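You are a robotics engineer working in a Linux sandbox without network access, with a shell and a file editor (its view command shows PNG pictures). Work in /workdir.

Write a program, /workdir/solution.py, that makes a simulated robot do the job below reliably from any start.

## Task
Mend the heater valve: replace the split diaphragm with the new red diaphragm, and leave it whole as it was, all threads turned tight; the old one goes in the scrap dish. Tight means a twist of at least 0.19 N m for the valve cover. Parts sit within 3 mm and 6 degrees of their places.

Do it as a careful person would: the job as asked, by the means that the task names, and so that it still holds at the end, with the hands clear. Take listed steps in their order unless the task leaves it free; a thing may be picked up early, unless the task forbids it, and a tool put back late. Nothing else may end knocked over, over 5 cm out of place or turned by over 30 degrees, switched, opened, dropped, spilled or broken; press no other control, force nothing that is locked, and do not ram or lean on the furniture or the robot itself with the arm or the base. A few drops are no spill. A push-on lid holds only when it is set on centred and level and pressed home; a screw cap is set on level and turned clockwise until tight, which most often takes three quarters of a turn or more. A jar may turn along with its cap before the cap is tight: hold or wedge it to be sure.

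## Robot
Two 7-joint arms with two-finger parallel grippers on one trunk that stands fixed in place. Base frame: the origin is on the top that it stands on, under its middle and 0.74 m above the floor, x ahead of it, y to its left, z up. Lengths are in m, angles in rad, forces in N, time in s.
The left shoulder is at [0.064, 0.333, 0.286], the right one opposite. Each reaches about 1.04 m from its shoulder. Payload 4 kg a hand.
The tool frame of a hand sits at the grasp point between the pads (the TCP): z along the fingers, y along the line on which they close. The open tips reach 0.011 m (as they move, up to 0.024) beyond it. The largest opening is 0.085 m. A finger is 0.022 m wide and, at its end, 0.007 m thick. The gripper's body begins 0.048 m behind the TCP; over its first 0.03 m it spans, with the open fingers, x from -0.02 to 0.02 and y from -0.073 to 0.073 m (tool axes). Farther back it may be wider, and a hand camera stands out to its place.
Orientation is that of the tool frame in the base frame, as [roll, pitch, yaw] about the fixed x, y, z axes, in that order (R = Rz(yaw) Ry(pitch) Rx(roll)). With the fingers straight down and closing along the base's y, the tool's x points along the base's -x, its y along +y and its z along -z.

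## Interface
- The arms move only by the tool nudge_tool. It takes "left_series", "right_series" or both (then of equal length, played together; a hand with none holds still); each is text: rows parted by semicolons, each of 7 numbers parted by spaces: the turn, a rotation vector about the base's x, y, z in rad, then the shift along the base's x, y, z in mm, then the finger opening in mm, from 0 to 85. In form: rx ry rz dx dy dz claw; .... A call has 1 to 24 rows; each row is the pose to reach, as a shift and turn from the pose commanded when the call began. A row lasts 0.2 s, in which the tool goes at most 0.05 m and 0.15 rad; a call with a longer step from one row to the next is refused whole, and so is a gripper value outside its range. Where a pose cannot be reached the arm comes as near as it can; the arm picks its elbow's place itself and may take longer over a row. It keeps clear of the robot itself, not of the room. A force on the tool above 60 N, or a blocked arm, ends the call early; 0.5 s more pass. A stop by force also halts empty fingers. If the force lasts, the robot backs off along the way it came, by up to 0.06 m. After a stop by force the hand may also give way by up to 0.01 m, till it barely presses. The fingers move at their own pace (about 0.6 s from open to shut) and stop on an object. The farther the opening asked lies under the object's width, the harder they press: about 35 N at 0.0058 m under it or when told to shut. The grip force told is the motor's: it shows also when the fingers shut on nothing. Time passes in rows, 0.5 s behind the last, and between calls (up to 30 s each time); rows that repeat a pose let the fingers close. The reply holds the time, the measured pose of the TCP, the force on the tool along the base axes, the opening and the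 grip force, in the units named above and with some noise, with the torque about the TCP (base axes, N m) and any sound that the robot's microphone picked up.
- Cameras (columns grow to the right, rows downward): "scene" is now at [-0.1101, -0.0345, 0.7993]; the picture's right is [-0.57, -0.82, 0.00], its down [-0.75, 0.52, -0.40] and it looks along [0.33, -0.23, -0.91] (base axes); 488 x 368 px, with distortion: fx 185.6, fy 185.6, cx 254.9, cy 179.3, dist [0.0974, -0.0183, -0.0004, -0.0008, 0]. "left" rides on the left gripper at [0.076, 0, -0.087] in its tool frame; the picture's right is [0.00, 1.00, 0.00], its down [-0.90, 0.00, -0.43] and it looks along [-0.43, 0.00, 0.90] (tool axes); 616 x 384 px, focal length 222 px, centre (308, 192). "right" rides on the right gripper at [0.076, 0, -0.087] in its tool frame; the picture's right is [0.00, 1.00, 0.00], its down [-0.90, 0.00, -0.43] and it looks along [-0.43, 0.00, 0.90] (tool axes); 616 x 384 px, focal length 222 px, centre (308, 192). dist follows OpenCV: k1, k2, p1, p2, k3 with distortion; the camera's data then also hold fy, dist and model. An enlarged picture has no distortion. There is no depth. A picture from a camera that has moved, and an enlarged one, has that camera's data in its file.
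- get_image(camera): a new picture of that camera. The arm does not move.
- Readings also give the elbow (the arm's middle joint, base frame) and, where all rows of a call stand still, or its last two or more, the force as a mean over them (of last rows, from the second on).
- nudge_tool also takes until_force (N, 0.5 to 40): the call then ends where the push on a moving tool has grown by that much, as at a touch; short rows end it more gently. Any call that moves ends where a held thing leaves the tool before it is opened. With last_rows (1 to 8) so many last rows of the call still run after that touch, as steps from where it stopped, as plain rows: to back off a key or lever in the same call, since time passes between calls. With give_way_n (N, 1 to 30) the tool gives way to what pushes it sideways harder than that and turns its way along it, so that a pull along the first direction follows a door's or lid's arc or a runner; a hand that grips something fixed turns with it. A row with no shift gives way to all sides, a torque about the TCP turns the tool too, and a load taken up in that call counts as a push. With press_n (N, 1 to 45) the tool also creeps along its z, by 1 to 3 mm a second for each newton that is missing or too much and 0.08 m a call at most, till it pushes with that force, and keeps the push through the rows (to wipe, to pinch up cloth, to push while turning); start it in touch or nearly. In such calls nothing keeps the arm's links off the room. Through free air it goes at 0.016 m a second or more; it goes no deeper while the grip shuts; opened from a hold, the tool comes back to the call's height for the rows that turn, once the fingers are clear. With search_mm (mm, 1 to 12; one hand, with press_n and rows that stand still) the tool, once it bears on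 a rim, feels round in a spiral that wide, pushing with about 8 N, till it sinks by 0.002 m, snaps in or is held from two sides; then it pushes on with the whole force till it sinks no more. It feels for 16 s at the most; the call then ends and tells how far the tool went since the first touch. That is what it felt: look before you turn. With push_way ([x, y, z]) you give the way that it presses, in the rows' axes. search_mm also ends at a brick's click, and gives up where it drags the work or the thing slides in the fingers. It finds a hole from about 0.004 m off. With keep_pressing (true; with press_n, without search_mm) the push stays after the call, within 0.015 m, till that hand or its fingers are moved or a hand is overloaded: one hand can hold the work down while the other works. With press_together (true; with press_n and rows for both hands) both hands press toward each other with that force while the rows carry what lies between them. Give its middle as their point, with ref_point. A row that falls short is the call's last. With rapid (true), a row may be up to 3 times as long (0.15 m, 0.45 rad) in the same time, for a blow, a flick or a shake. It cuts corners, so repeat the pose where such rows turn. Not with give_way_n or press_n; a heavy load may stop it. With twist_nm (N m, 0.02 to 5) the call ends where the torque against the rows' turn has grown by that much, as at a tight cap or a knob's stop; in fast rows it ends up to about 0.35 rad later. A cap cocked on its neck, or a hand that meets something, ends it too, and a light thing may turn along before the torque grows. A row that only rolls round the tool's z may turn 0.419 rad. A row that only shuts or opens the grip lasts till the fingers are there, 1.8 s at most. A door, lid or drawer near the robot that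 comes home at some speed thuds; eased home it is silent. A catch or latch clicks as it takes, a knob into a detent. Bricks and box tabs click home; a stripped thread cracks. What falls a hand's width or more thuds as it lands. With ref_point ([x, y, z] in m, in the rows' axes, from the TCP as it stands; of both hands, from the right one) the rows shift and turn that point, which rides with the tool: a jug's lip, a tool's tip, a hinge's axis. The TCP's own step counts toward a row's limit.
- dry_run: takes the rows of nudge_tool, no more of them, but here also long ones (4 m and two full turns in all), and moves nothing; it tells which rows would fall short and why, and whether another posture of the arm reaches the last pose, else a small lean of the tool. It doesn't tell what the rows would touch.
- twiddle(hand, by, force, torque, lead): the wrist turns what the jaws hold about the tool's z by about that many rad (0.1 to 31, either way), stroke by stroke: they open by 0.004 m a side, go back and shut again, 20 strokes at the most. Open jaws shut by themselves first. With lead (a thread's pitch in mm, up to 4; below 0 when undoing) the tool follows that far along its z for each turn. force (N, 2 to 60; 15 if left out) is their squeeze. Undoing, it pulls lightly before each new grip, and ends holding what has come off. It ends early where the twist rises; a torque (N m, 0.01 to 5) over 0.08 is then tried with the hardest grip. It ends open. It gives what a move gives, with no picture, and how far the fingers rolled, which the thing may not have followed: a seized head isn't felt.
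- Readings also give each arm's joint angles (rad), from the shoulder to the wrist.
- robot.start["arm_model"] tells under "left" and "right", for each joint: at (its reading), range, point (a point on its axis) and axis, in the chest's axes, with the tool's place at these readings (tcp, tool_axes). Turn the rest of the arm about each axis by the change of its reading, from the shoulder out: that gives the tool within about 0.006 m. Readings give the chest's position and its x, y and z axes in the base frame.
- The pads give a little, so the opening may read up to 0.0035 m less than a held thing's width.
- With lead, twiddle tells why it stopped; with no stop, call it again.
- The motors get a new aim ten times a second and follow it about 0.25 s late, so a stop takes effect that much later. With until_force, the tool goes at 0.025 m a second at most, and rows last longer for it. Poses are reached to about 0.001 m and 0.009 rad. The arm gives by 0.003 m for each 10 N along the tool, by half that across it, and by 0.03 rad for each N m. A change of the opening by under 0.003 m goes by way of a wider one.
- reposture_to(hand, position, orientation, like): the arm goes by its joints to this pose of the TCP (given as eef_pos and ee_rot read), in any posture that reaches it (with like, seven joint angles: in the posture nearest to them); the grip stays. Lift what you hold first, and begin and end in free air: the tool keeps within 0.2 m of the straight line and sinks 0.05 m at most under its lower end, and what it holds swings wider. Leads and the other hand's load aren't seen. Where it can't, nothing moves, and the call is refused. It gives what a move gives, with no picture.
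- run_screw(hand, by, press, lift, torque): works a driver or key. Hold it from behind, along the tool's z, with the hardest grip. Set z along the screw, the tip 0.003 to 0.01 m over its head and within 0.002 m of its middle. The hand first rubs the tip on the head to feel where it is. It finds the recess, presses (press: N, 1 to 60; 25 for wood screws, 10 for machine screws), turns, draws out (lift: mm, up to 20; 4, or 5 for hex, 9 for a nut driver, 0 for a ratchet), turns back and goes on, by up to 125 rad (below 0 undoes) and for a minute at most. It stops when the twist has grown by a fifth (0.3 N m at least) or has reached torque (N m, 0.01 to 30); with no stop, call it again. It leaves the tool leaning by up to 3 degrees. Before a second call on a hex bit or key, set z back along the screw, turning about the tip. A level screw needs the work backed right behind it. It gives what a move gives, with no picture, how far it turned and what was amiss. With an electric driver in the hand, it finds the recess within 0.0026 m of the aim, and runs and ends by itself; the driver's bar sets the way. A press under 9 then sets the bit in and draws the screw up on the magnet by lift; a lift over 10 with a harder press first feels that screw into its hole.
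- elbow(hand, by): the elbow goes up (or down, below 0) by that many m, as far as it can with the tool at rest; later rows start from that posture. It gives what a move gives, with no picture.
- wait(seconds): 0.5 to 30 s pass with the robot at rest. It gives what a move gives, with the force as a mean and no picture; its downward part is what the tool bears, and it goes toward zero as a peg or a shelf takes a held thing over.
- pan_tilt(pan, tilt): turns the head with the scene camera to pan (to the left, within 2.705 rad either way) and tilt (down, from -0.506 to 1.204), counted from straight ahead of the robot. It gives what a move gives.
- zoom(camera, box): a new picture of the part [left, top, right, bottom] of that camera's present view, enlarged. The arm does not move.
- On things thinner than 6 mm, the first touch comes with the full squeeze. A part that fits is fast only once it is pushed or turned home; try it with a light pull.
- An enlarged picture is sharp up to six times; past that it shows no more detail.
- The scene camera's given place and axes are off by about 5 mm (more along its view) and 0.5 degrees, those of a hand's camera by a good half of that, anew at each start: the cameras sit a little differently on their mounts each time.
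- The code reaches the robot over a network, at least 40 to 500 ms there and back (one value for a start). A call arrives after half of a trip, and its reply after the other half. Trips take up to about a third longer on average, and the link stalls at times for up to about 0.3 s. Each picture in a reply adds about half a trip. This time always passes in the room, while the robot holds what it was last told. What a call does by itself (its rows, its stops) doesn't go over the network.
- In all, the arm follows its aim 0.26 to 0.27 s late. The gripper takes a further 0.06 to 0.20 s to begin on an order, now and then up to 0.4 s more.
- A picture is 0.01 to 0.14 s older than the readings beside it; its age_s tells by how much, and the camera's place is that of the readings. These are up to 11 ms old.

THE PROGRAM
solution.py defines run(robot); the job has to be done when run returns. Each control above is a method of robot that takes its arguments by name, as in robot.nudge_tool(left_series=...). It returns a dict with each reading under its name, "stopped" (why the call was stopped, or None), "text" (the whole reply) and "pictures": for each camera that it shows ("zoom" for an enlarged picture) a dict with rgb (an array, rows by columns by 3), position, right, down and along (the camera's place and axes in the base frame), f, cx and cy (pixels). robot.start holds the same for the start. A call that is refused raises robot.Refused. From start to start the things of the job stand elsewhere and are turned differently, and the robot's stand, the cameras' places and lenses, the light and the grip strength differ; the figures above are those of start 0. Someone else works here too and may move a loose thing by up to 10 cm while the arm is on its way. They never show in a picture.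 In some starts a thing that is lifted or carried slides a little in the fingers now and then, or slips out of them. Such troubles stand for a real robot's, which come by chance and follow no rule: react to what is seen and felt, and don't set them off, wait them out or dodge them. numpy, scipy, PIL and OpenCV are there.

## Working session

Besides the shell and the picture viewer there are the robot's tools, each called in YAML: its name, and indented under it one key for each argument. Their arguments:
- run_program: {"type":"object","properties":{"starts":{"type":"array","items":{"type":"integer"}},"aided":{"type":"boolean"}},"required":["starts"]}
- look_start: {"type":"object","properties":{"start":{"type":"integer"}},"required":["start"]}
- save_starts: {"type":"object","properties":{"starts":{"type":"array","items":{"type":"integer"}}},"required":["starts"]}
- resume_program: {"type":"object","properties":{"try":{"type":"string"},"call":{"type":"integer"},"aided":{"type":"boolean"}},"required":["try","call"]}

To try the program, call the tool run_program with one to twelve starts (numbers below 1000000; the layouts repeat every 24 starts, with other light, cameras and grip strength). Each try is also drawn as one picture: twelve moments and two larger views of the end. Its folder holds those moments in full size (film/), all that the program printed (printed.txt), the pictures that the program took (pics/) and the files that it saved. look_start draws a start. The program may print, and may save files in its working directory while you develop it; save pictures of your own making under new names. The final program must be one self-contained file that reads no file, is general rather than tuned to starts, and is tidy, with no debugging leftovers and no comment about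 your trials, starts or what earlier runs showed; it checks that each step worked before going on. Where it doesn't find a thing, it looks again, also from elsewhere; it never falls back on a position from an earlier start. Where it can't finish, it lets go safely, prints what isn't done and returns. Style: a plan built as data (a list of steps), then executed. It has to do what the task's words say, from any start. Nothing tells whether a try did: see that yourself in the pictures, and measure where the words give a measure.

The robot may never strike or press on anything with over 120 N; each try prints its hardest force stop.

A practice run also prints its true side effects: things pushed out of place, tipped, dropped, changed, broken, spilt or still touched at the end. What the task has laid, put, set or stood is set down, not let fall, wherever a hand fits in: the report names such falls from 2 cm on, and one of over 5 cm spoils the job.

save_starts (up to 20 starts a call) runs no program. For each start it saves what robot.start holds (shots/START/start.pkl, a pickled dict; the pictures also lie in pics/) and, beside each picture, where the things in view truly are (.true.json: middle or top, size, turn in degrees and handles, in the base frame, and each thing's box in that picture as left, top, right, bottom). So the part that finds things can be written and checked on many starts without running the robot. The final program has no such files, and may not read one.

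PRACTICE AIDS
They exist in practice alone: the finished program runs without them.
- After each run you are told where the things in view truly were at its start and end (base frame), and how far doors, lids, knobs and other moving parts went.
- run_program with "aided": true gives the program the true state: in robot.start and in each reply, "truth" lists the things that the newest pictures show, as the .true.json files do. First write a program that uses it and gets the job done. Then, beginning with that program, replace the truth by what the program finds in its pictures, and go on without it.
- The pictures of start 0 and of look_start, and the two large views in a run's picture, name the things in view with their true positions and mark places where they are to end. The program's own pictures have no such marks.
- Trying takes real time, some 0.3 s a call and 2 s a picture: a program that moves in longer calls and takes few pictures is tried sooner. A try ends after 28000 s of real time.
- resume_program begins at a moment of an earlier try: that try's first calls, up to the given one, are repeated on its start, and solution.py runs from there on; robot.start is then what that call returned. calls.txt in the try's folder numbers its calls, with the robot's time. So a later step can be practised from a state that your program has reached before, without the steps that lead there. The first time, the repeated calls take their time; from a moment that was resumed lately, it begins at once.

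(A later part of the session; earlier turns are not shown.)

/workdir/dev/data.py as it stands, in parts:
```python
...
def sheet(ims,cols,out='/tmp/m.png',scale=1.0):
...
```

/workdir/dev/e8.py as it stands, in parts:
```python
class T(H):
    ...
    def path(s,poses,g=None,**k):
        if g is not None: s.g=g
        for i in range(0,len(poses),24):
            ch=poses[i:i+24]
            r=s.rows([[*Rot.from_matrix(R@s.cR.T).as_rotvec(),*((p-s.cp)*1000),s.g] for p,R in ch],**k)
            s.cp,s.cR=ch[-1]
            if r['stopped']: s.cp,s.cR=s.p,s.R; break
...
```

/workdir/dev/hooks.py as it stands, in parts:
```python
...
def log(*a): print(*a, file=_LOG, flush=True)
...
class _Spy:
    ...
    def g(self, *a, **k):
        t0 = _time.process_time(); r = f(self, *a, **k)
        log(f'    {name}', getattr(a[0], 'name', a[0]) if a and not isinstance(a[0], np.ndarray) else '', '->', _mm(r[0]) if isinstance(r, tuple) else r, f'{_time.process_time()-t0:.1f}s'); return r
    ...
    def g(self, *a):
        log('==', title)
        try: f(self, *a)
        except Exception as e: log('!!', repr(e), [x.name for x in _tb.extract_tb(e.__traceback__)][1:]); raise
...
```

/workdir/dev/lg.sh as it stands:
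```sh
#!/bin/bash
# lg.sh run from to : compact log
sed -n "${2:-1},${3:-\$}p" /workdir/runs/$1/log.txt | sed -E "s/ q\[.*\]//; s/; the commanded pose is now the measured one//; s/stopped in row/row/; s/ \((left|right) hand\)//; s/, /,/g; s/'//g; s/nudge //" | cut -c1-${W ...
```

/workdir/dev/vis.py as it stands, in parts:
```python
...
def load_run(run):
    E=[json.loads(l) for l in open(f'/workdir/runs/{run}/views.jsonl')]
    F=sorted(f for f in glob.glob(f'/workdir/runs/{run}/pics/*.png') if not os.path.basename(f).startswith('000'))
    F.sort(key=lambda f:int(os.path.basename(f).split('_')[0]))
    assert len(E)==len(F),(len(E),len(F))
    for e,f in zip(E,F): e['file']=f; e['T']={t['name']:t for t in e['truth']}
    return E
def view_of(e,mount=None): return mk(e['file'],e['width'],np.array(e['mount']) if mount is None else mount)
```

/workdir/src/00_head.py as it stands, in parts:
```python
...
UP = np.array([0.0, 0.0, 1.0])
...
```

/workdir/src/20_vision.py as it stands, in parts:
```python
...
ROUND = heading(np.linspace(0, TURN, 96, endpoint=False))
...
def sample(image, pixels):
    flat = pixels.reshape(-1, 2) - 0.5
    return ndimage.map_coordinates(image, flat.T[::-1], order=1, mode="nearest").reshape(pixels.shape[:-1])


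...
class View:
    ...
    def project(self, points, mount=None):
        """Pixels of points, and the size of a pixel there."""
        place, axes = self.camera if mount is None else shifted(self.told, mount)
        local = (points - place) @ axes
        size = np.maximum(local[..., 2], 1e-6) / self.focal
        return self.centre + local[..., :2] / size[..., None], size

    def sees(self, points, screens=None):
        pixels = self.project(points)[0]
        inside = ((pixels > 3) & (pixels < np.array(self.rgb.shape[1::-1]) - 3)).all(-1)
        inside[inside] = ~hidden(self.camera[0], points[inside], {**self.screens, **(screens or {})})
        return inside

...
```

```bash
cd /workdir; cat dev/vis.py dev/t_fl.py dev/t_pin.py dev/ed.py
```

```text
import sys; sys.path.insert(0,'/workdir/dev')
from data import *
exec(''.join(open(f'/workdir/src/{n}.py').read() for n in('00_head','10_parts','20_vision')))
CAM=(np.array([0.076,0,-0.087]),np.array([[0,1,0],[-0.9024,0,-0.4308],[-0.4308,0,0.9024]]).T)
def mk(p,opening=0.085,mount=None):
    if isinstance(p,str): p=pic(p)
    cam=(np.array(p['position']),np.array([p['right'],p['down'],p['along']]).T)
    tool=compose(cam,invert(CAM)); v=View(p,np.zeros(6) if mount is None else mount,{'fingers':(tool,finger_boxes(opening))}); v.tool=tool
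    return v
def draw(v,part,pose,im=None,reach=0.001):
    im=v.rgb.astype(np.uint8).copy() if im is None else im
    o=v.outline(part,pose,reach)
    for _,r,n,f,s in part.edges:
        for z in(n,f):
            if np.isfinite(z):
                for p in v.project(pose[0]+(r*ROUND+z*UP)[::2]@pose[1].T)[0]: cv2.circle(im,tuple(np.clip(p,-1e4,1e4).astype(int)),0,(0,0,255),-1)
    e=v.misfit(o,pose)
    for p,x in zip(o.pixels,e): cv2.circle(im,tuple(p.astype(int)),1,(0,255,0) if abs(x)<0.0004 else (255,0,255),-1)
    return im
def masked(v,im=None):
    im=v.rgb.astype(np.uint8).copy() if im is None else im
    H,W=im.shape[:2]; u,w=np.meshgrid(np.arange(W)+.5,np.arange(H)+.5); p,R=v.camera
    rays=np.stack([(u-v.centre[0])/v.focal,(w-v.centre[1])/v.focal,0*u+1],-1)@R.T
    m=hidden(p,p+rays,v.screens); c,_=cv2.findContours(m.astype(np.uint8),cv2.RETR_LIST,cv2.CHAIN_APPROX_NONE); cv2.drawContours(im,c,-1,(255,255,0),1); return im
I3=np.eye(3)
def load_run(run):
    E=[json.loads(l) for l in open(f'/workdir/runs/{run}/views.jsonl')]
    F=sorted(f for f in glob.glob(f'/workdir/runs/{run}/pics/*.png') if not os.path.basename(f).startswith('000'))
    F.sort(key=lambda f:int(os.path.basename(f).split('_')[0]))
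    assert len(E)==len(F),(len(E),len(F))
    for e,f in zip(E,F): e['file']=f; e['T']={t['name']:t for t in e['truth']}
    return E
def view_of(e,mount=None): return mk(e['file'],e['width'],np.array(e['mount']) if mount is None else mount)
from vis import *
FAR=SHUT._replace(edges=(("yellow",0.0378,UNSEEN,0.0594,1),))
R={0:[],1:[]}
for s in range(48,60):
    E=load_run(f'018_start{s}'); out=[]
    for e in E:
        T=e['T'].get('valve cover')
        if 'zoom' not in e['file'] or not T or 'valve cover' not in e['fitted'] or not np.any(e['mount']): continue
        v=view_of(e); c=np.array(T['centre'])-0.072*UP
        for k,P in enumerate((SHUT,FAR)):
            p,q=fit(P,[v],(c*[1,1,0]+[0.003,-0.002,0.002],I3),FREE); R[k].append([*((p[0]-c)*1e3),q])
for k in R:
    a=np.array(R[k]); print(len(a),a.mean(0),a.std(0),a.min(0),a.max(0))
from t_s import *
Q=[]
for run in sorted(os.path.basename(d) for d in glob.glob('/workdir/runs/018_*')+glob.glob('/workdir/runs/022_*')):
    q=[]
    for e in load_run(run):
        T=e['T'].get('push pin')
        if not T or T['tilt']>3 or 'zoom' not in e['file'] or 'valve cover' in e['fitted'] or e['held']=='valve cover': continue
        v=view_of(e); foot=np.array(T['centre'])-0.028*UP
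        if v.sees(foot+0.018*ROUND).sum()<50: continue
        p,a=fit(PIN,[v],(foot+[0.002,-0.002,0.001],I3),TUMBLING); q.append(round(a,2))
    print(run[-2:],min(q),round(np.mean(q),2),end=' | ')
print()
def sub(path, old, new):
    path='/workdir/'+path
    s=open(path).read(); assert s.count(old)==1,(path,old[:70],s.count(old)); open(path,'w').write(s.replace(old,new))
def between(path, a, b, new):
    path='/workdir/'+path
    s=open(path).read(); assert s.count(a)==1,(path,a,s.count(a)); i=s.index(a); j=s.index(b,i+1) if b else len(s); open(path,'w').write(s[:i]+new+s[j:])
```

```bash
cd /workdir; W=170 dev/lg.sh 024_start65 115 180; cat dev/t_s.py | head -30; cat dev/t_h.py
```

```text
== put the push pin aside
  86 l x10  t211.1 p[314.0,179.2,164.5] y38 l-0.5 F[-0.4,0.0,-1.2] M[0.03,0.0,-0.03]  w0.0519 g0.1 
  87 l x1  t212.1 p[314.4,178.3,161.3] y37 l0.3 F[0.4,-0.4,0.4] M[0.0,0.02,0.01]  w0.0519 g0.1 
  88 zoom left
    fit valve  q0.85 at[314.6,179.7,0.0] tilt0.0 err[0.6,0.7,0.0] T0 
  89 l x1  t214.4 p[314.7,179.4,160.5] y37 l0.3 F[-0.2,-0.3,0.1] M[0.0,0.03,0.0]  w0.028 g0.1 
  90 l x1  t215.5 p[313.8,180.4,162.8] y37 l-0.0 F[-0.5,0.0,0.1] M[-0.02,0.02,-0.02]  w0.028 g0.1 
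  91 l x13 {until_force: 8} t218.9 p[313.3,179.7,100.1] y37 l-0.0 F[-0.5,1.2,-1.7] M[-0.03,-0.01,0.02]  w0.028 g0.0 
  92 zoom left
    fit valve  q0.80 at[314.4,179.8,0.0] tilt0.0 err[0.4,0.8,0.0] T0 
  93 l x1  t220.5 p[313.7,180.6,99.3] y37 l-0.0 F[-0.9,-0.6,0.0] M[0.01,0.0,-0.02]  w0.028 g0.0 
  94 l x2  t222.1 p[313.8,180.4,99.4] y37 l-0.0 F[0.6,-0.9,-0.2] M[-0.01,-0.01,0.01]  w0.0063 g31.9 
  95 l x6 {until_force: 9} t224.1 p[313.8,179.8,111.9] y37 l-0.0 F[0.1,-0.7,-0.2] M[0.01,0.01,0.0]  w0.0063 g32.3 
  96 l x4  t225.7 p[313.3,179.0,153.3] y37 l-0.0 F[-0.9,0.1,-0.3] M[0.01,0.0,0.02] foot[313.2,179.1,106.9] w0.0063 g31.8 
  97 get_image left
    free_place push pin -> [0.39 0.07 0.  ] 1.0s
  98 l x13  t230.7 p[389.2,70.8,92.4] y30 l-0.0 F[0.9,1.1,-0.4] M[0.06,0.04,0.01] foot[389.1,71.0,46.0] w0.0063 g32.5 
  99 zoom left
    fit push pin hand q0.00 at[389.1,71.0,46.0] tilt0.3 err[0.1,-0.0,-1.0] T0 inhand[0.0,0.0,46.4] a-0.0
    fit push pin hand q0.00 at[389.1,71.0,40.0] tilt0.3 err[0.1,-0.0,-7.0] T0 inhand[0.0,0.0,52.4] a-0.0
    fit push pin hand q0.00 at[389.1,71.0,34.0] tilt0.3 err[0.1,-0.0,-13.0] T0 inhand[0.0,0.1,58.4] a-0.0
    fit push pin hand q0.00 at[389.1,71.0,28.0] tilt0.3 err[0.1,-0.0,-19.0] T0 inhand[0.0,0.1,64.4] a-0.0
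    fit push pin hand q0.00 at[389.1,71.0,22.0] tilt0.3 err[0.1,-0.0,-25.0] T0 inhand[0.0,0.1,70.4] a-0.0
    fit push pin hand q0.00 at[389.1,71.0,16.0] tilt0.3 err[0.1,-0.0,-31.0] T0 inhand[0.0,0.1,76.4] a-0.0
    fit push pin hand q0.00 at[389.1,71.0,52.0] tilt0.3 err[0.1,-0.0,5.0] T0 inhand[0.0,-0.0,40.4] a-0.0
    fit push pin hand q0.00 at[399.0,76.7,47.4] tilt14.3 err[10.0,5.7,0.4] T0 inhand[11.5,0.0,45.0] a14.3
    fit push pin hand q0.00 at[400.3,77.5,41.6] tilt14.3 err[11.3,6.5,-5.4] T0 inhand[13.0,0.0,50.8] a14.3
    fit push pin hand q0.00 at[401.6,78.2,35.8] tilt14.3 err[12.6,7.2,-11.2] T0 inhand[14.5,0.1,56.6] a14.3
    fit push pin hand q0.00 at[402.9,78.9,30.0] tilt14.3 err[13.9,7.9,-17.0] T0 inhand[15.9,0.1,62.4] a14.3
    fit push pin hand q0.00 at[404.2,79.7,24.2] tilt14.3 err[15.2,8.7,-22.8] T0 inhand[17.4,0.1,68.2] a14.3
    fit push pin hand q0.00 at[405.5,80.4,18.3] tilt14.3 err[16.5,9.4,-28.7] T0 inhand[18.9,0.1,74.1] a14.3
    fit push pin hand q0.00 at[397.8,76.0,53.2] tilt14.3 err[8.8,5.0,6.2] T0 inhand[10.0,-0.0,39.2] a14.3
    fit push pin hand q0.00 at[379.1,65.2,47.4] tilt14.3 err[-9.9,-5.8,0.4] T0 inhand[-11.5,0.0,45.0] a-14.3
    fit push pin hand q0.00 at[377.9,64.5,41.6] tilt14.3 err[-11.1,-6.5,-5.4] T0 inhand[-13.0,0.0,50.8] a-14.3
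    fit push pin hand q0.00 at[376.6,63.8,35.8] tilt14.3 err[-12.4,-7.2,-11.2] T0 inhand[-14.5,0.1,56.6] a-14.3
    fit push pin hand q0.00 at[375.3,63.0,30.0] tilt14.3 err[-13.7,-8.0,-17.0] T0 inhand[-15.9,0.1,62.4] a-14.3
    fit push pin hand q0.00 at[374.0,62.3,24.2] tilt14.3 err[-15.0,-8.7,-22.8] T0 inhand[-17.4,0.1,68.2] a-14.3
    fit push pin hand q0.00 at[372.7,61.5,18.3] tilt14.3 err[-16.3,-9.5,-28.7] T0 inhand[-18.9,0.1,74.1] a-14.3
    fit push pin hand q0.00 at[380.4,66.0,53.2] tilt14.3 err[-8.6,-5.0,6.2] T0 inhand[-10.0,-0.0,39.2] a-14.3
  100 get_image left
    free_place push pin -> [0.53  0.17  0.008] 1.1s
  101 l x12  t236.4 p[528.2,170.5,91.0] y45 l-0.0 F[0.2,0.3,0.1] M[0.04,0.0,0.0] foot[528.0,170.7,44.6] w0.0063 g32.3 
  102 l x1  t237.4 p[530.6,169.0,94.2] y45 l0.1 F[-0.2,-0.7,-0.5] M[0.04,-0.02,-0.02] foot[530.6,169.0,47.8] w0.0063 g31.8 
  103 l x24 {until_force: 3} t242.7 p[532.4,169.1,54.2] y45 l0.2 F[0.2,-0.4,0.0] M[0.01,-0.01,-0.05] foot[532.4,168.9,7.8] w0.0063 g32.5 STOP row 23: the force on the too
    lower -0.045 -> 0.0077625516020023155 0.0s
  104 l x2  t244.3 p[532.4,170.2,54.2] y45 l0.2 F[-0.4,-0.3,0.3] M[-0.02,0.03,0.02]  w0.0283 g0.1 
  105 l x7  t246.5 p[531.6,169.1,116.8] y45 l0.2 F[-0.4,-0.1,0.0] M[0.0,0.02,0.0]  w0.0283 g0.1 
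!! Trouble(the push pin sat askew in the fingers) [put_aside,set_down,check_hold]
  106 l x2  t247.9 p[531.5,169.2,116.3] y45 l0.2 F[0.1,0.3,-0.7] M[-0.01,-0.03,0.0]  w0.0528 g0.0 
  107 l x6  t249.9 p[532.0,168.9,168.6] y45 l0.2 F[0.0,0.2,-0.8] M[0.0,0.0,0.03]  w0.0528 g0.0 
== put the push pin aside
  108 l x3  t251.4 p[529.5,168.2,117.0] y45 l-0.1 F[0.2,0.3,-0.1] M[0.0,0.01,-0.01]  w0.0528 g0.1 
  109 l x1  t252.4 p[530.3,170.6,118.3] y45 l-0.1 F[-0.5,0.2,-0.6] M[0.02,0.0,0.02]  w0.0528 g0.1 
  110 zoom left
    fit push pin  q0.00 at[530.0,170.0,8.0] tilt0.0 err[-2.0,1.0,0.0] T0 
    spot push pin -> None 0.1s
  111 get_image left
    spot push pin -> None 0.2s
  112 l x17  t258.1 p[254.5,191.8,259.1] y90 l0.2 F[0.3,1.0,0.3] M[0.02,-0.04,0.02]  w0.0528 g0.1 
  113 l x1  t259.1 p[255.1,189.8,260.5] y90 l-0.5 F[-0.3,0.2,0.2] M[-0.02,-0.02,-0.03]  w0.0528 g0.0 
  114 get_image left
    spot push pin -> [462.0,318.0,4.0] 0.2s
  115 l x18  t264.5 p[467.6,319.4,117.4] y15 l29.7 F[1.4,0.7,-0.2] M[0.0,-0.03,-0.05]  w0.0528 g0.1 
  116 l x1  t265.5 p[467.3,319.5,116.9] y15 l29.6 F[-0.8,0.3,-0.6] M[-0.05,0.01,0.0]  w0.0528 g0.0 
  117 zoom left
    fit push pin  q0.00 at[462.0,318.0,4.0] tilt0.0 err[-70.0,149.0,-4.0] T0 
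from vis import *
import time
def show(v,part,pose):
    im=v.rgb.astype(np.uint8).copy()
    for r,a,b in part.posts:
        for z in (a,b):
            for p in v.project(pose[0]+(r*ROUND+z*UP)[::2]@pose[1].T)[0]: cv2.circle(im,tuple(np.clip(p,-1e4,1e4).astype(int)),1,(0,255,255),-1)
    return masked(v,im)
def cases(run):
    E=load_run(run); L=open(f'/workdir/runs/{run}/log.txt').read().split('\n'); seen=[]; out=[]
    for l in L:
        w=l.split()
        if len(w)>1 and w[1] in('zoom','get_image'): seen.append(int(w[0]))
        if w and w[0]=='solid':
            part=[p for p in(COVER,PIN,NEW,OLD) if p.name in l][0]; out.append((part,[e for e in E if e['n'] in seen[-3:]]))
    return out
if __name__=='__main__':
    ims=[]
    for run in sys.argv[1:]:
      for part,es in cases(run):
        vs=[view_of(e) for e in es]; T=es[-1]['T'][part.name]; t=time.time()
        pose,s=fit_solid(part,vs,np.array(T["centre"])*[1,1,0]+[0.012,-0.009,0.002])
        print(run,part.name,round(s,2),(pose[0]+height_of(part)/2*pose[1][:,2]).round(3),pose[1][:,2].round(2),round(np.degrees(tilt_of(pose[1][:,2]))),T['centre'],T['tilt'],round(time.time()-t,1))
        ims+=[show(v,part,pose) for v in vs]
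    sheet(ims[:24],3 if len(ims)<=12 else 6,scale=0.75 if len(ims)<=12 else 0.45)
from vis import *
# all in-hand and table views of the cover against truth
ims=[]
for run in ('015_start36','016_start37','016_start38','017_start37','017_start38','017_start39'):
    try: E=load_run(run)
    except Exception as x: print(run,x); continue
    for e in E:
        T=e['T'].get('valve cover')
        if 'zoom' not in e['file'] or not T or T['tilt']>25: continue
        v=view_of(e); c=np.array(T['centre'])-0.027*UP
        px=v.project(c+0.014*UP)[0]
        if not(100<px[0]<516 and 60<px[1]<330) or 'valve cover' in e['fitted']: continue
        if e['held']=='valve cover' and e.get('in_hand'):
            tool=[np.array(x) for x in e['tool']]; ih=[np.array(x) for x in e['in_hand']]; pose=compose(tool,ih); best=(None,0)
            for swing,sunk in product((0,0.25,-0.25),(0,0.006,0.012,-0.006)):
                r=fit(COVER,[v],tool,SLIPPING,compose((np.zeros(3),turn_by([0,swing,0])),compose(invert(tool),raised(pose,-sunk))))
                if r[1]>best[1]: best=r
                if best[1]>0.7: break
            p,q=best; k='hand'
        elif not e['held']: p,q=fit(COVER,[v],(c+[0.002,-0.002,0],I3),TUMBLING); k='free'
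        else: continue
        print(run,e['n'],k,f'q{q:.2f} tilt {np.degrees(tilt_of(p[1][:,2])):.1f} T{T["tilt"]} err',((p[0]+0.027*p[1][:,2]-T['centre'])*1e3).round(1))
        if q<0.75: ims.append(draw(v,COVER,p))
if ims: sheet(ims[:12],3,scale=0.75)
```

```bash
cd /workdir/dev; cat > t_w.py <<'E'
from vis import *
E=load_run('024_start65'); ims=[]
for n in (88,99,110,111):
    e=[e for e in E if e['n']==n][0]; v=view_of(e); T=e['T']['push pin']; foot=np.array(T['centre'])-0.028*UP
    pts=foot+0.0145*ROUND+0.003*UP; s=v.sees(pts); px=v.project(pts[s])[0]
    c=np.stack([sample(v.rgb[...,k],px) for k in range(3)],-1); m=np.median(c,0)
    pts=foot+0.03*ROUND; s=v.sees(pts); px=v.project(pts[s])[0]
    c=np.stack([sample(v.rgb[...,k],px) for k in range(3)],-1); m2=np.median(c,0)
    print(n,m,np.log((m[[0,2]]+4)/(m[1]+4)),m2,np.log((m2[[0,2]]+4)/(m2[1]+4)))
    ims+=[v.rgb.astype(np.uint8),np.repeat((255*v.shades['white'])[...,None],3,-1).astype(np.uint8)]
sheet(ims,4,scale=0.6)
E
python t_w.py
```

```text
88 [113.3226 128.1709 129.2092] [-0.1192  0.0078] [67.7107 61.0525  8.7117] [ 0.0974 -1.6327]
99 [116.3093 132.6026 133.891 ] [-0.127   0.0094] [53.0555 87.9863 81.0195] [-0.4776 -0.0788]
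110 [120.6467 138.0486 140.6623] [-0.1307  0.0182] [ 29.5757  98.2948 109.5177] [-1.1141  0.1041]
111 [125.1749 143.1517 145.2522] [-0.1303  0.0142] [ 31.9256 105.0008 116.7641] [-1.1099  0.1025]
```

View /tmp/m.png

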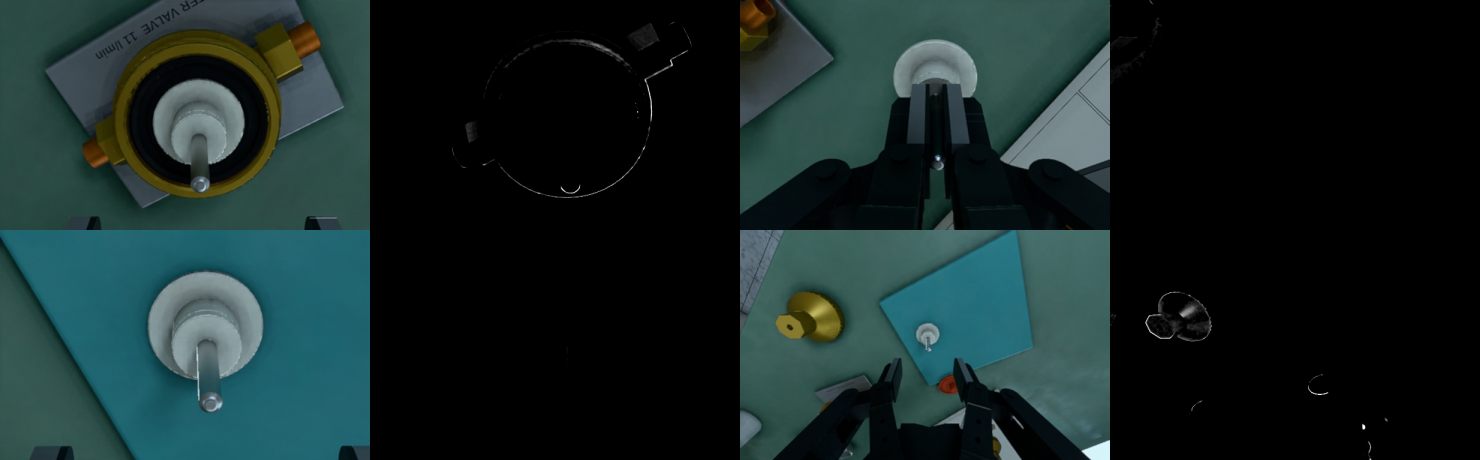

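```bash
cd /workdir/dev; cat > t_w2.py <<'E'
from vis import *
def lr(c): return np.log((c[...,[0,2]]+4)/(c[...,1:2]+4))
def col(v,pts):
    s=v.sees(pts); px=v.project(pts[s])[0]
    return np.stack([sample(v.rgb[...,k],px) for k in range(3)],-1)
rows=[]
for run in sorted(os.path.basename(d) for d in glob.glob('/workdir/runs/018_*')+glob.glob('/workdir/runs/024_*')):
    E=load_run(run); pin=[]; tab=[]; plate=[]
    for e in E:
        if 'zoom' in e['file']:
            T=e['T'].get('push pin')
            if T and T['tilt']<3 and 'valve cover' not in e['fitted'] and e['held']!='valve cover' and len(pin)<5:
                v=view_of(e); foot=np.array(T['centre'])-0.028*UP
                c=col(v,foot+0.0145*ROUND+0.003*UP)
                if len(c)>40: pin.append(np.median(lr(c),0)); hand=e['hand']
            if not np.any(e['mount']):
                v=view_of(e); g=v.shades['grey']>0.9; l=v.rgb.max(-1); g&=(l>45)&(l<230)
                plate.append(np.median(lr(v.rgb[g]),0)); hand=e['hand']
    for e in E[:6]:
        if e['hand']==hand:
            v=view_of(e); g=v.shades['table']>0.9; tab.append(np.median(lr(v.rgb[g]),0))
    a,b,c=np.median(pin,0),np.median(plate,0),np.median(tab,0); rows.append([*a,*b,*c])
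    print(run,a.round(2),np.ptp(pin,axis=0).round(2),'plate',b.round(2),np.ptp(plate,axis=0).round(2),'table',c.round(2),np.ptp(tab,axis=0).round(2))
r=np.array(rows); print(r.mean(0),r.std(0)); print((r[:,:2]-r[:,2:4]).mean(0),(r[:,:2]-r[:,2:4]).std(0),(r[:,:2]-r[:,4:]).mean(0),(r[:,:2]-r[:,4:]).std(0))
E
python t_w2.py
```

```text
018_start48 [ 0.07 -0.12] [0.01 0.02] plate [ 0.04 -0.03] [0.02 0.02] table [-0.2  -0.18] [0.01 0.02]
018_start49 [ 0.06 -0.1 ] [0.01 0.03] plate [ 0.03 -0.02] [0.02 0.03] table [-0.23 -0.2 ] [0.01 0.01]
018_start50 [ 0.01 -0.05] [0.01 0.01] plate [-0.02  0.05] [0.01 0.01] table [-0.22 -0.09] [0.01 0.01]
018_start51 [ 0.01 -0.07] [0.01 0.03] plate [-0.02  0.01] [0.02 0.01] table [-0.27 -0.14] [0.01 0.01]
018_start52 [ 0.08 -0.11] [0.02 0.04] plate [ 0.04 -0.02] [0.03 0.01] table [-0.2  -0.19] [0.01 0.  ]
018_start53 [ 0.03 -0.08] [0.01 0.02] plate [0.   0.01] [0.01 0.01] table [-0.22 -0.14] [0.02 0.01]
018_start54 [ 0.04 -0.04] [0.01 0.01] plate [0.01 0.05] [0.02 0.02] table [-0.3  -0.11] [0.01 0.01]
018_start55 [-0.01 -0.04] [0.02 0.02] plate [-0.03  0.03] [0.01 0.01] table [-0.31 -0.11] [0.02 0.01]
018_start56 [ 0.03 -0.07] [0.01 0.01] plate [ 0.02 -0.01] [0.03 0.07] table [-0.24 -0.15] [0.06 0.04]
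018_start57 [ 0.25 -1.29] [0.02 0.16] plate [ 0.01 -0.01] [0.01 0.02] table [-0.22 -0.16] [0.02 0.01]
018_start58 [ 0.06 -0.09] [0.01 0.01] plate [0.04 0.  ] [0.02 0.03] table [-0.18 -0.14] [0.   0.02]
018_start59 [ 0.07 -0.14] [0.02 0.02] plate [ 0.05 -0.06] [0.04 0.1 ] table [-0.25 -0.28] [0.04 0.03]
024_start60 [ 0.14 -0.18] [0.01 0.02] plate [ 0.13 -0.12] [0.03 0.03] table [-0.14 -0.27] [0.01 0.01]
024_start61 [-0.01 -0.06] [0.02 0.02] plate [-0.04  0.02] [0.01 0.01] table [-0.29 -0.14] [0.01 0.02]
024_start62 [ 0.03 -0.13] [0.02 0.04] plate [-0.01 -0.03] [0.02 0.02] table [-0.23 -0.2 ] [0.01 0.01]
024_start63 [ 0.07 -0.09] [0.01 0.01] plate [ 0.05 -0.02] [0.02 0.07] table [-0.19 -0.16] [0.   0.01]
024_start64 [-0.03 -0.08] [0.01 0.02] plate [-0.06 -0.01] [0.02 0.03] table [-0.35 -0.17] [0. 0.]
024_start65 [-0.13  0.01] [0.01 0.02] plate [-0.18  0.09] [0.   0.01] table [-0.31 -0.03] [0.02 0.02]
024_start66 [-0.01 -0.06] [0.01 0.01] plate [-0.05  0.03] [0.01 0.05] table [-0.27 -0.12] [0.02 0.01]
024_start67 [ 0.05 -0.12] [0.01 0.02] plate [ 0.03 -0.04] [0.02 0.03] table [-0.23 -0.21] [0.01 0.01]
024_start68 [ 0.03 -0.1 ] [0.01 0.01] plate [ 0.   -0.02] [0.01 0.02] table [-0.19 -0.17] [0.03 0.02]
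024_start69 [ 0.04 -0.1 ] [0.01 0.01] plate [ 0.01 -0.02] [0.01 0.02] table [-0.25 -0.19] [0.01 0.01]
024_start70 [ 0.27 -1.29] [0.23 1.33] plate [0.01 0.02] [0.02 0.02] table [-0.21 -0.14] [0.01 0.01]
024_start71 [ 0.01 -0.03] [0.01 0.01] plate [-0.02  0.05] [0.01 0.01] table [-0.23 -0.1 ] [0.02 0.01]
[ 0.0475 -0.1841  0.0022 -0.0022 -0.2391 -0.1585] [0.0807 0.3356 0.0536 0.0413 0.0476 0.0531]
[ 0.0452 -0.1819] [0.0628 0.3345] [ 0.2866 -0.0256] [0.0652 0.3362]
```

```bash
cd /workdir/dev; cat > t_w3.py <<'E'
from vis import *
def lr(c): return np.log((c[...,[0,2]]+4)/(c[...,1:2]+4))
rows=[]
for run in sorted(os.path.basename(d) for d in glob.glob('/workdir/runs/018_*')+glob.glob('/workdir/runs/024_*')):
    E=load_run(run); tab=[]; plate=[]
    for e in E:
        if 'zoom' in e['file'] and not np.any(e['mount']):
            v=view_of(e); g=v.shades['grey']>0.9; l=v.rgb.max(-1); g&=(l>45)&(l<230)
            plate.append(np.median(lr(v.rgb[g]),0)); hand=e['hand']
    for f in [f'/workdir/runs/{run}/pics/000_{hand}.png']+[e['file'] for e in E[:6] if e['hand']==hand]:
        rgb=cv2.GaussianBlur(cv2.imread(f)[...,::-1].astype(np.float32),(0,0),0.8); h=lr(rgb); g=(rgb.max(-1)>30)&(h.sum(-1)<-0.2)&(np.abs(h[...,1]-h[...,0]-0.1)<0.55)
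        tab.append([*np.median(h[g],0),g.mean()])
    b=np.median(plate,0); tab=np.array(tab); d=tab[:,:2]-b; rows.append(d)
    print(run,'plate',b.round(2),'table-plate',d[:,0].round(2),d[:,1].round(2),tab[:,2].round(2))
r=np.array(rows); print(r.mean(0),r.std(0))
E
python t_w3.py
```

```text
018_start48 plate [ 0.04 -0.03] table-plate [-0.25 -0.24 -0.24 -0.23] [-0.18 -0.17 -0.15 -0.15] [0.04 0.21 0.3  0.22]
018_start49 plate [ 0.03 -0.02] table-plate [-0.27 -0.27 -0.26 -0.27] [-0.18 -0.18 -0.17 -0.18] [0.32 0.42 0.26 0.37]
018_start50 plate [-0.02  0.05] table-plate [-0.17 -0.19 -0.18 -0.2 ] [-0.13 -0.14 -0.14 -0.14] [0.26 0.24 0.23 0.17]
018_start51 plate [-0.02  0.01] table-plate [-0.26 -0.26 -0.25 -0.26] [-0.15 -0.16 -0.15 -0.15] [0.41 0.25 0.36 0.31]
018_start52 plate [ 0.04 -0.02] table-plate [-0.23 -0.24 -0.23 -0.24] [-0.16 -0.17 -0.17 -0.17] [0.44 0.41 0.35 0.38]
018_start53 plate [0.   0.01] table-plate [-0.21 -0.22 -0.21 -0.23] [-0.13 -0.15 -0.14 -0.15] [0.27 0.26 0.22 0.18]
018_start54 plate [0.01 0.05] table-plate [-0.28 -0.32 -0.29 -0.3 ] [-0.14 -0.16 -0.15 -0.15] [0.37 0.3  0.47 0.31]
018_start55 plate [-0.03  0.03] table-plate [-0.27 -0.28 -0.26 -0.27] [-0.14 -0.14 -0.13 -0.15] [0.4  0.43 0.29 0.38]
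018_start56 plate [ 0.02 -0.01] table-plate [-0.27 -0.28 -0.22 -0.26] [-0.14 -0.15 -0.11 -0.14] [0.37 0.33 0.5  0.36]
018_start57 plate [ 0.01 -0.01] table-plate [-0.22 -0.24 -0.22 -0.22] [-0.15 -0.16 -0.15 -0.15] [0.38 0.43 0.28 0.42]
018_start58 plate [0.04 0.  ] table-plate [-0.22 -0.22 -0.22 -0.22] [-0.13 -0.14 -0.13 -0.15] [0.26 0.25 0.25 0.19]
018_start59 plate [ 0.05 -0.06] table-plate [-0.27 -0.3  -0.26 -0.29] [-0.22 -0.22 -0.19 -0.22] [0.41 0.35 0.5  0.36]
024_start60 plate [ 0.13 -0.12] table-plate [-0.25 -0.25 -0.26 -0.27] [-0.13 -0.14 -0.14 -0.15] [0.25 0.26 0.23 0.21]
024_start61 plate [-0.04  0.02] table-plate [-0.24 -0.25 -0.25 -0.26] [-0.14 -0.14 -0.15 -0.16] [0.27 0.27 0.22 0.21]
024_start62 plate [-0.01 -0.03] table-plate [-0.23 -0.23 -0.22 -0.23] [-0.17 -0.17 -0.16 -0.17] [0.38 0.46 0.29 0.43]
024_start63 plate [ 0.05 -0.02] table-plate [-0.23 -0.23 -0.23 -0.24] [-0.14 -0.14 -0.14 -0.15] [0.33 0.41 0.24 0.4 ]
024_start64 plate [-0.06 -0.01] table-plate [-0.29 -0.28 -0.29 -0.29] [-0.16 -0.16 -0.15 -0.16] [0.35 0.45 0.27 0.4 ]
024_start65 plate [-0.18  0.09] table-plate [-0.25 -0.28 -0.25 -0.31] [-0.14 -0.15 -0.14 -0.17] [0.21 0.22 0.22 0.18]
024_start66 plate [-0.05  0.03] table-plate [-0.21 -0.24 -0.22 -0.22] [-0.14 -0.16 -0.15 -0.15] [0.42 0.28 0.47 0.3 ]
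024_start67 plate [ 0.03 -0.04] table-plate [-0.26 -0.26 -0.25 -0.27] [-0.16 -0.17 -0.16 -0.16] [0.44 0.45 0.3  0.42]
024_start68 plate [ 0.   -0.02] table-plate [-0.19 -0.2  -0.19 -0.22] [-0.14 -0.15 -0.14 -0.17] [0.22 0.24 0.25 0.15]
024_start69 plate [ 0.01 -0.02] table-plate [-0.27 -0.26 -0.26 -0.26] [-0.17 -0.17 -0.16 -0.17] [0.41 0.45 0.27 0.41]
024_start70 plate [0.01 0.02] table-plate [-0.21 -0.23 -0.21 -0.23] [-0.15 -0.16 -0.15 -0.16] [0.38 0.32 0.44 0.36]
024_start71 plate [-0.02  0.05] table-plate [-0.21 -0.21 -0.21 -0.22] [-0.14 -0.15 -0.14 -0.15] [0.25 0.25 0.2  0.19]
[[-0.2385 -0.1523]
 [-0.249  -0.1576]
 [-0.2373 -0.1483]
 [-0.2503 -0.1586]] [[0.0303 0.0211]
 [0.0305 0.0179]
 [0.027  0.0155]
 [0.0292 0.0158]]
```

```bash
cd /workdir; for d in runs/018_* runs/024_*; do echo -n "$(basename $d): "; awk '/^== /{s=$0} (s ~ /unscrew|screw the/) && /nudge . x2 / && / g[1-9][0-9]/ {match($0,/ w0\.[0-9]+/); printf "%s%.1f ", (s ~ /unscrew/)?"u":"s", 1000*substr($0,RSTART+2,RLENGTH-2)}' $d/log.txt | cut -c1-150; echo; done; W=190 dev/lg.sh 024_start66 $(grep -n '== screw the' runs/024_start66/log.txt | cut -d: -f1) | head -50
```

```text
018_start48: u33.0 u30.3 u30.3 u30.2 u30.3 u30.4 u30.5 s30.6 s30.4 s30.5 s30.0 s30.1 s30.4 s30.5 

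018_start49: u31.7 u30.3 u30.5 u30.3 u30.3 s30.5 s30.5 s30.6 s30.4 s30.5 

018_start50: u32.6 u30.4 u30.4 u30.5 u30.3 u30.4 s30.4 s30.2 s30.2 s30.3 s30.2 

018_start51: u32.8 u30.6 u30.5 u30.3 u30.2 u30.2 s30.4 s30.5 s30.5 s30.6 s30.4 

018_start52: u33.0 u30.3 u30.3 u30.5 u30.3 u30.5 u30.4 s30.6 s30.4 s30.5 s30.6 s30.3 s30.4 s30.5 

018_start53: u32.0 u30.2 u30.3 u30.2 u30.0 u30.6 u30.5 s32.7 s33.0 s32.8 s32.8 s32.7 s31.7 

018_start54: u31.6 u30.1 u30.5 u30.3 u30.5 u30.6 u30.3 s32.8 s32.9 s32.9 s32.9 s32.9 s33.1 s32.8 s32.0 

018_start55: u31.4 u30.1 u30.3 u30.3 u30.3 u30.2 s32.6 s30.3 s30.4 s30.5 s30.5 

018_start56: u31.6 u30.1 u30.3 u30.5 u30.4 u30.3 u30.6 s30.5 s30.2 s30.3 s30.4 s30.3 s30.6 s30.7 

018_start57: u31.9 u32.0 u31.7 u30.2 u30.3 

018_start58: u32.8 u32.9 u32.8 u32.7 u32.8 u33.0 s32.1 s30.5 s30.1 s30.5 s30.4 

018_start59: u32.2 u32.8 u32.4 u32.5 u32.4 u32.7 u32.3 s30.4 s30.4 s30.3 s30.6 s30.3 s30.6 s30.5 

024_start60: u32.7 u30.3 u30.7 u30.2 u30.5 u30.5 s33.0 s32.5 s32.7 s32.8 s32.9 s32.8 

024_start61: u33.0 u30.6 u30.3 u30.3 u30.3 u30.6 s32.9 s32.7 s32.6 s32.7 s32.6 s30.4 

024_start62: u32.4 u30.3 u30.5 u30.4 u30.6 u30.3 s32.9 s32.8 s32.5 s32.7 s32.9 s32.8 

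024_start63: u32.8 u30.2 u30.2 u30.4 u30.3 u30.4 s32.8 s32.7 s33.2 s32.9 s32.8 s32.9 s32.8 s32.8 s32.6 s32.7 s32.9 s32.9 

024_start64: u32.9 u30.3 u30.4 u30.5 u30.3 u30.5 s32.9 s32.7 s32.8 s32.9 s32.8 s32.2 

024_start65: u32.7 u30.4 u30.5 u30.2 u30.2 u30.2 

024_start66: u32.8 u30.1 u30.3 u30.3 u30.5 u30.4 u30.3 u30.8 s32.7 s32.6 s32.6 s33.0 s32.9 s33.0 s32.8 s32.8 s32.7 s30.2 s30.3 

024_start67: u32.9 u30.4 u30.2 u30.6 u30.1 u30.4 u30.5 u30.5 s32.6 s32.6 s32.8 s32.7 s32.6 s32.6 s32.6 s32.7 s33.1 s32.7 s32.7 s32.9 s32.8 s32.8 

024_start68: u32.7 u32.9 u32.8 u32.6 u32.9 u32.7 s32.6 s32.8 s32.7 s33.0 s33.1 

024_start69: u32.5 u30.5 u30.5 u30.4 u30.2 u30.4 u30.4 s32.8 s32.8 s32.7 s32.9 s30.0 s30.2 

024_start70: u33.0 u30.6 u30.3 u30.1 u30.5 u30.2 u30.5 u30.3 u32.7 u32.7 u32.8 u32.6 s33.0 s32.8 s32.9 s33.0 s32.7 s32.6 s32.9 s32.9 s32.9 s32.6 s32.8 s33.1 

024_start71: u32.7 u30.5 u30.4 u30.5 u30.4 u30.3 s32.9 s32.9 s32.7 s32.7 s32.8 s30.5 

== screw the cover tight
  174 l x5  t335.4 p[176.3,229.4,158.4] y-0 l20.1 F[-0.5,0.5,-0.1] M[-0.01,-0.01,-0.01]  w0.0543 g0.0 
  175 zoom left
    fit valve  q0.98 at[173.6,229.9,4.9] tilt0.0 err[0.6,-0.1,4.9] T0 
  176 l x3  t337.6 p[178.1,231.1,158.4] y15 l30.0 F[-0.5,0.0,-0.1] M[-0.01,0.01,0.02]  w0.0532 g0.1 
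  177 l x10 {until_force: 8} t340.2 p[177.9,230.7,110.0] y15 l30.1 F[-0.1,-0.4,-1.5] M[0.03,0.0,-0.01]  w0.0532 g0.0 
  178 zoom left
    fit valve  q0.92 at[174.2,230.0,4.9] tilt0.0 err[1.2,-0.0,4.9] T0 
  179 l x1  t341.2 p[178.1,230.7,110.3] y15 l30.0 F[0.4,-0.2,-0.2] M[0.0,-0.02,0.01]  w0.0532 g0.1 
  180 l x2  t342.6 p[179.2,231.6,110.2] y15 l29.9 F[1.0,3.0,-0.3] M[0.02,0.01,0.01]  w0.0327 g22.0 
  181 l x24 {twist_nm: 0.12} t348.0 p[175.7,224.6,110.1] y-64 l30.1 F[-0.7,0.0,4.2] M[-0.01,-0.01,0.05]  w0.0327 g22.0 
  182 l x3 {twist_nm: 0.12} t349.1 p[175.1,224.3,109.9] y-75 l30.0 F[-2.9,-1.1,2.9] M[0.0,0.0,0.07]  w0.0327 g21.5 
  183 l x2  t350.9 p[175.0,224.3,109.9] y-75 l30.1 F[0.1,0.5,0.6] M[0.0,0.01,0.01]  w0.0536 g0.1 
  184 l x14  t354.3 p[178.6,230.9,109.8] y15 l30.1 F[-0.4,0.2,0.4] M[-0.02,-0.02,0.01]  w0.0536 g0.0 
  185 l x2  t355.7 p[178.9,231.9,110.0] y15 l29.9 F[0.1,5.5,-0.3] M[0.01,0.02,0.01]  w0.0326 g21.8 
  186 l x24 {twist_nm: 0.12} t361.1 p[175.6,225.0,109.5] y-65 l30.0 F[0.8,-0.2,3.0] M[0.0,-0.03,0.03]  w0.0326 g21.8 
  187 l x3 {twist_nm: 0.12} t362.2 p[174.8,224.9,109.2] y-75 l30.0 F[0.9,0.6,3.8] M[-0.03,0.02,0.02]  w0.0326 g21.7 
  188 l x2  t363.4 p[174.7,224.9,108.3] y-75 l30.0 F[0.3,-0.2,-1.2] M[-0.04,-0.01,-0.01]  w0.0536 g0.0 
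  189 l x14  t366.8 p[178.7,230.9,108.9] y15 l30.1 F[0.2,-0.7,1.1] M[-0.01,0.02,0.0]  w0.0536 g0.0 
  190 l x2  t368.1 p[178.4,231.7,109.2] y15 l30.1 F[-0.4,3.5,0.4] M[0.07,0.04,0.01]  w0.0326 g21.9 
  191 l x24 {twist_nm: 0.12} t373.5 p[175.4,225.8,108.7] y-65 l29.8 F[-0.7,-0.6,4.1] M[0.09,-0.07,0.04]  w0.0326 g21.9 
  192 l x3 {twist_nm: 0.12} t374.7 p[174.7,225.3,108.4] y-75 l30.3 F[-2.0,1.4,3.7] M[0.01,-0.02,0.03]  w0.0326 g22.1 
  193 l x2  t376.5 p[174.7,225.3,108.4] y-75 l30.2 F[-0.2,-0.2,0.2] M[0.0,0.01,0.02]  w0.0535 g0.1 
  194 l x14  t379.8 p[179.4,231.1,108.5] y15 l29.9 F[-0.2,0.3,-0.1] M[0.0,-0.02,-0.04]  w0.0535 g0.1 
  195 l x2  t381.2 p[179.0,232.0,108.8] y15 l29.9 F[0.0,2.9,0.5] M[0.08,0.04,-0.04]  w0.033 g21.7 
  196 l x24 {twist_nm: 0.12} t386.6 p[175.8,225.0,108.2] y-65 l29.9 F[0.7,0.7,3.5] M[-0.01,-0.09,0.01]  w0.033 g22.2 
  197 l x3 {twist_nm: 0.12} t387.8 p[174.5,224.3,108.0] y-75 l29.9 F[0.7,0.7,2.9] M[-0.07,0.05,0.06]  w0.033 g22.1 
  198 l x2  t389.1 p[175.3,225.0,107.4] y-75 l29.9 F[-0.2,-0.1,0.1] M[0.02,0.02,-0.03]  w0.0536 g0.1 
  199 l x14  t392.5 p[178.7,231.1,108.6] y15 l30.2 F[0.5,0.7,0.2] M[0.0,-0.02,0.01]  w0.0536 g0.0 
  200 l x2  t393.9 p[178.6,231.9,107.8] y15 l30.3 F[-1.5,2.4,-0.1] M[-0.01,0.02,0.03]  w0.0329 g21.9 
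  201 l x24 {twist_nm: 0.12} t399.2 p[175.5,225.5,107.4] y-65 l30.4 F[-1.4,2.1,3.9] M[0.01,0.02,0.0]  w0.0329 g22.3 
  202 l x3 {twist_nm: 0.12} t400.4 p[174.6,225.2,107.3] y-75 l30.1 F[-1.8,1.3,4.8] M[0.04,0.03,0.02]  w0.0329 g22.1 
  203 l x2  t402.0 p[174.5,225.1,107.3] y-75 l30.2 F[-0.3,-0.5,-0.5] M[0.02,0.0,-0.03]  w0.0537 g0.0 
  204 l x14  t405.4 p[179.1,231.0,108.2] y15 l30.0 F[-0.2,-1.5,0.6] M[-0.02,-0.02,-0.07]  w0.0537 g0.0 
  205 l x2  t406.7 p[178.7,231.8,108.0] y15 l30.1 F[-0.3,2.9,0.0] M[0.05,0.0,0.0]  w0.033 g22.0 
  206 l x24 {twist_nm: 0.12} t412.1 p[175.6,225.4,107.7] y-64 l30.3 F[-2.3,0.9,3.0] M[-0.02,0.04,0.02]  w0.033 g21.2 
  207 l x3 {twist_nm: 0.12} t413.3 p[174.3,225.0,107.6] y-75 l30.2 F[-0.1,0.6,3.7] M[0.0,0.03,0.06]  w0.033 g21.3 
  208 l x2  t414.4 p[175.3,224.6,106.6] y-75 l30.2 F[-0.8,-0.2,0.4] M[0.02,-0.02,0.01]  w0.0536 g0.1 
  209 l x14  t417.8 p[178.3,231.3,107.1] y15 l30.0 F[-0.8,-0.4,0.6] M[-0.02,-0.03,-0.02]  w0.0536 g0.0 
  210 l x2  t419.2 p[178.0,231.9,107.2] y15 l30.0 F[-1.7,2.8,0.7] M[0.0,-0.05,0.0]  w0.0328 g22.2 
  211 l x24 {twist_nm: 0.12} t424.6 p[175.4,226.0,106.6] y-65 l30.2 F[-1.7,1.1,3.7] M[0.02,0.01,0.02]  w0.0328 g21.6 
  212 l x3 {twist_nm: 0.12} t425.8 p[174.4,225.3,106.6] y-75 l30.3 F[-0.9,2.6,4.3] M[0.05,-0.01,0.05]  w0.0328 g21.2 
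  213 l x2  t427.4 p[174.3,225.3,106.5] y-75 l30.3 F[-0.5,-0.2,0.2] M[-0.02,-0.01,0.0]  w0.0534 g0.0 
  214 l x14  t430.8 p[178.7,230.8,106.8] y15 l30.2 F[-0.8,0.2,0.0] M[0.0,0.02,0.0]  w0.0534 g0.0 
  215 l x2  t432.4 p[178.3,231.8,107.0] y15 l30.2 F[-2.9,2.2,0.1] M[0.0,-0.05,0.0]  w0.0328 g21.5 
  216 l x24 {twist_nm: 0.12} t437.8 p[175.2,225.1,106.6] y-65 l30.1 F[-0.6,0.8,3.7] M[0.06,0.03,0.06]  w0.0321 g22.1 
  217 l x3 {twist_nm: 0.12} t439.0 p[174.4,224.9,106.3] y-75 l30.3 F[-1.3,1.6,3.3] M[0.02,0.09,0.08]  w0.0321 g21.3 
  218 l x2  t440.6 p[174.4,224.8,106.3] y-75 l30.3 F[-0.5,0.3,-0.2] M[0.0,0.01,-0.03]  w0.0531 g0.0 
  219 l x14  t443.9 p[179.3,230.9,106.7] y15 l30.1 F[-0.4,-1.0,-0.1] M[-0.01,-0.01,-0.01]  w0.0531 g0.0 
  220 l x2  t445.3 p[178.7,231.9,106.6] y15 l30.2 F[-1.7,0.8,0.1] M[0.01,-0.01,-0.07]  w0.0327 g21.9 
```

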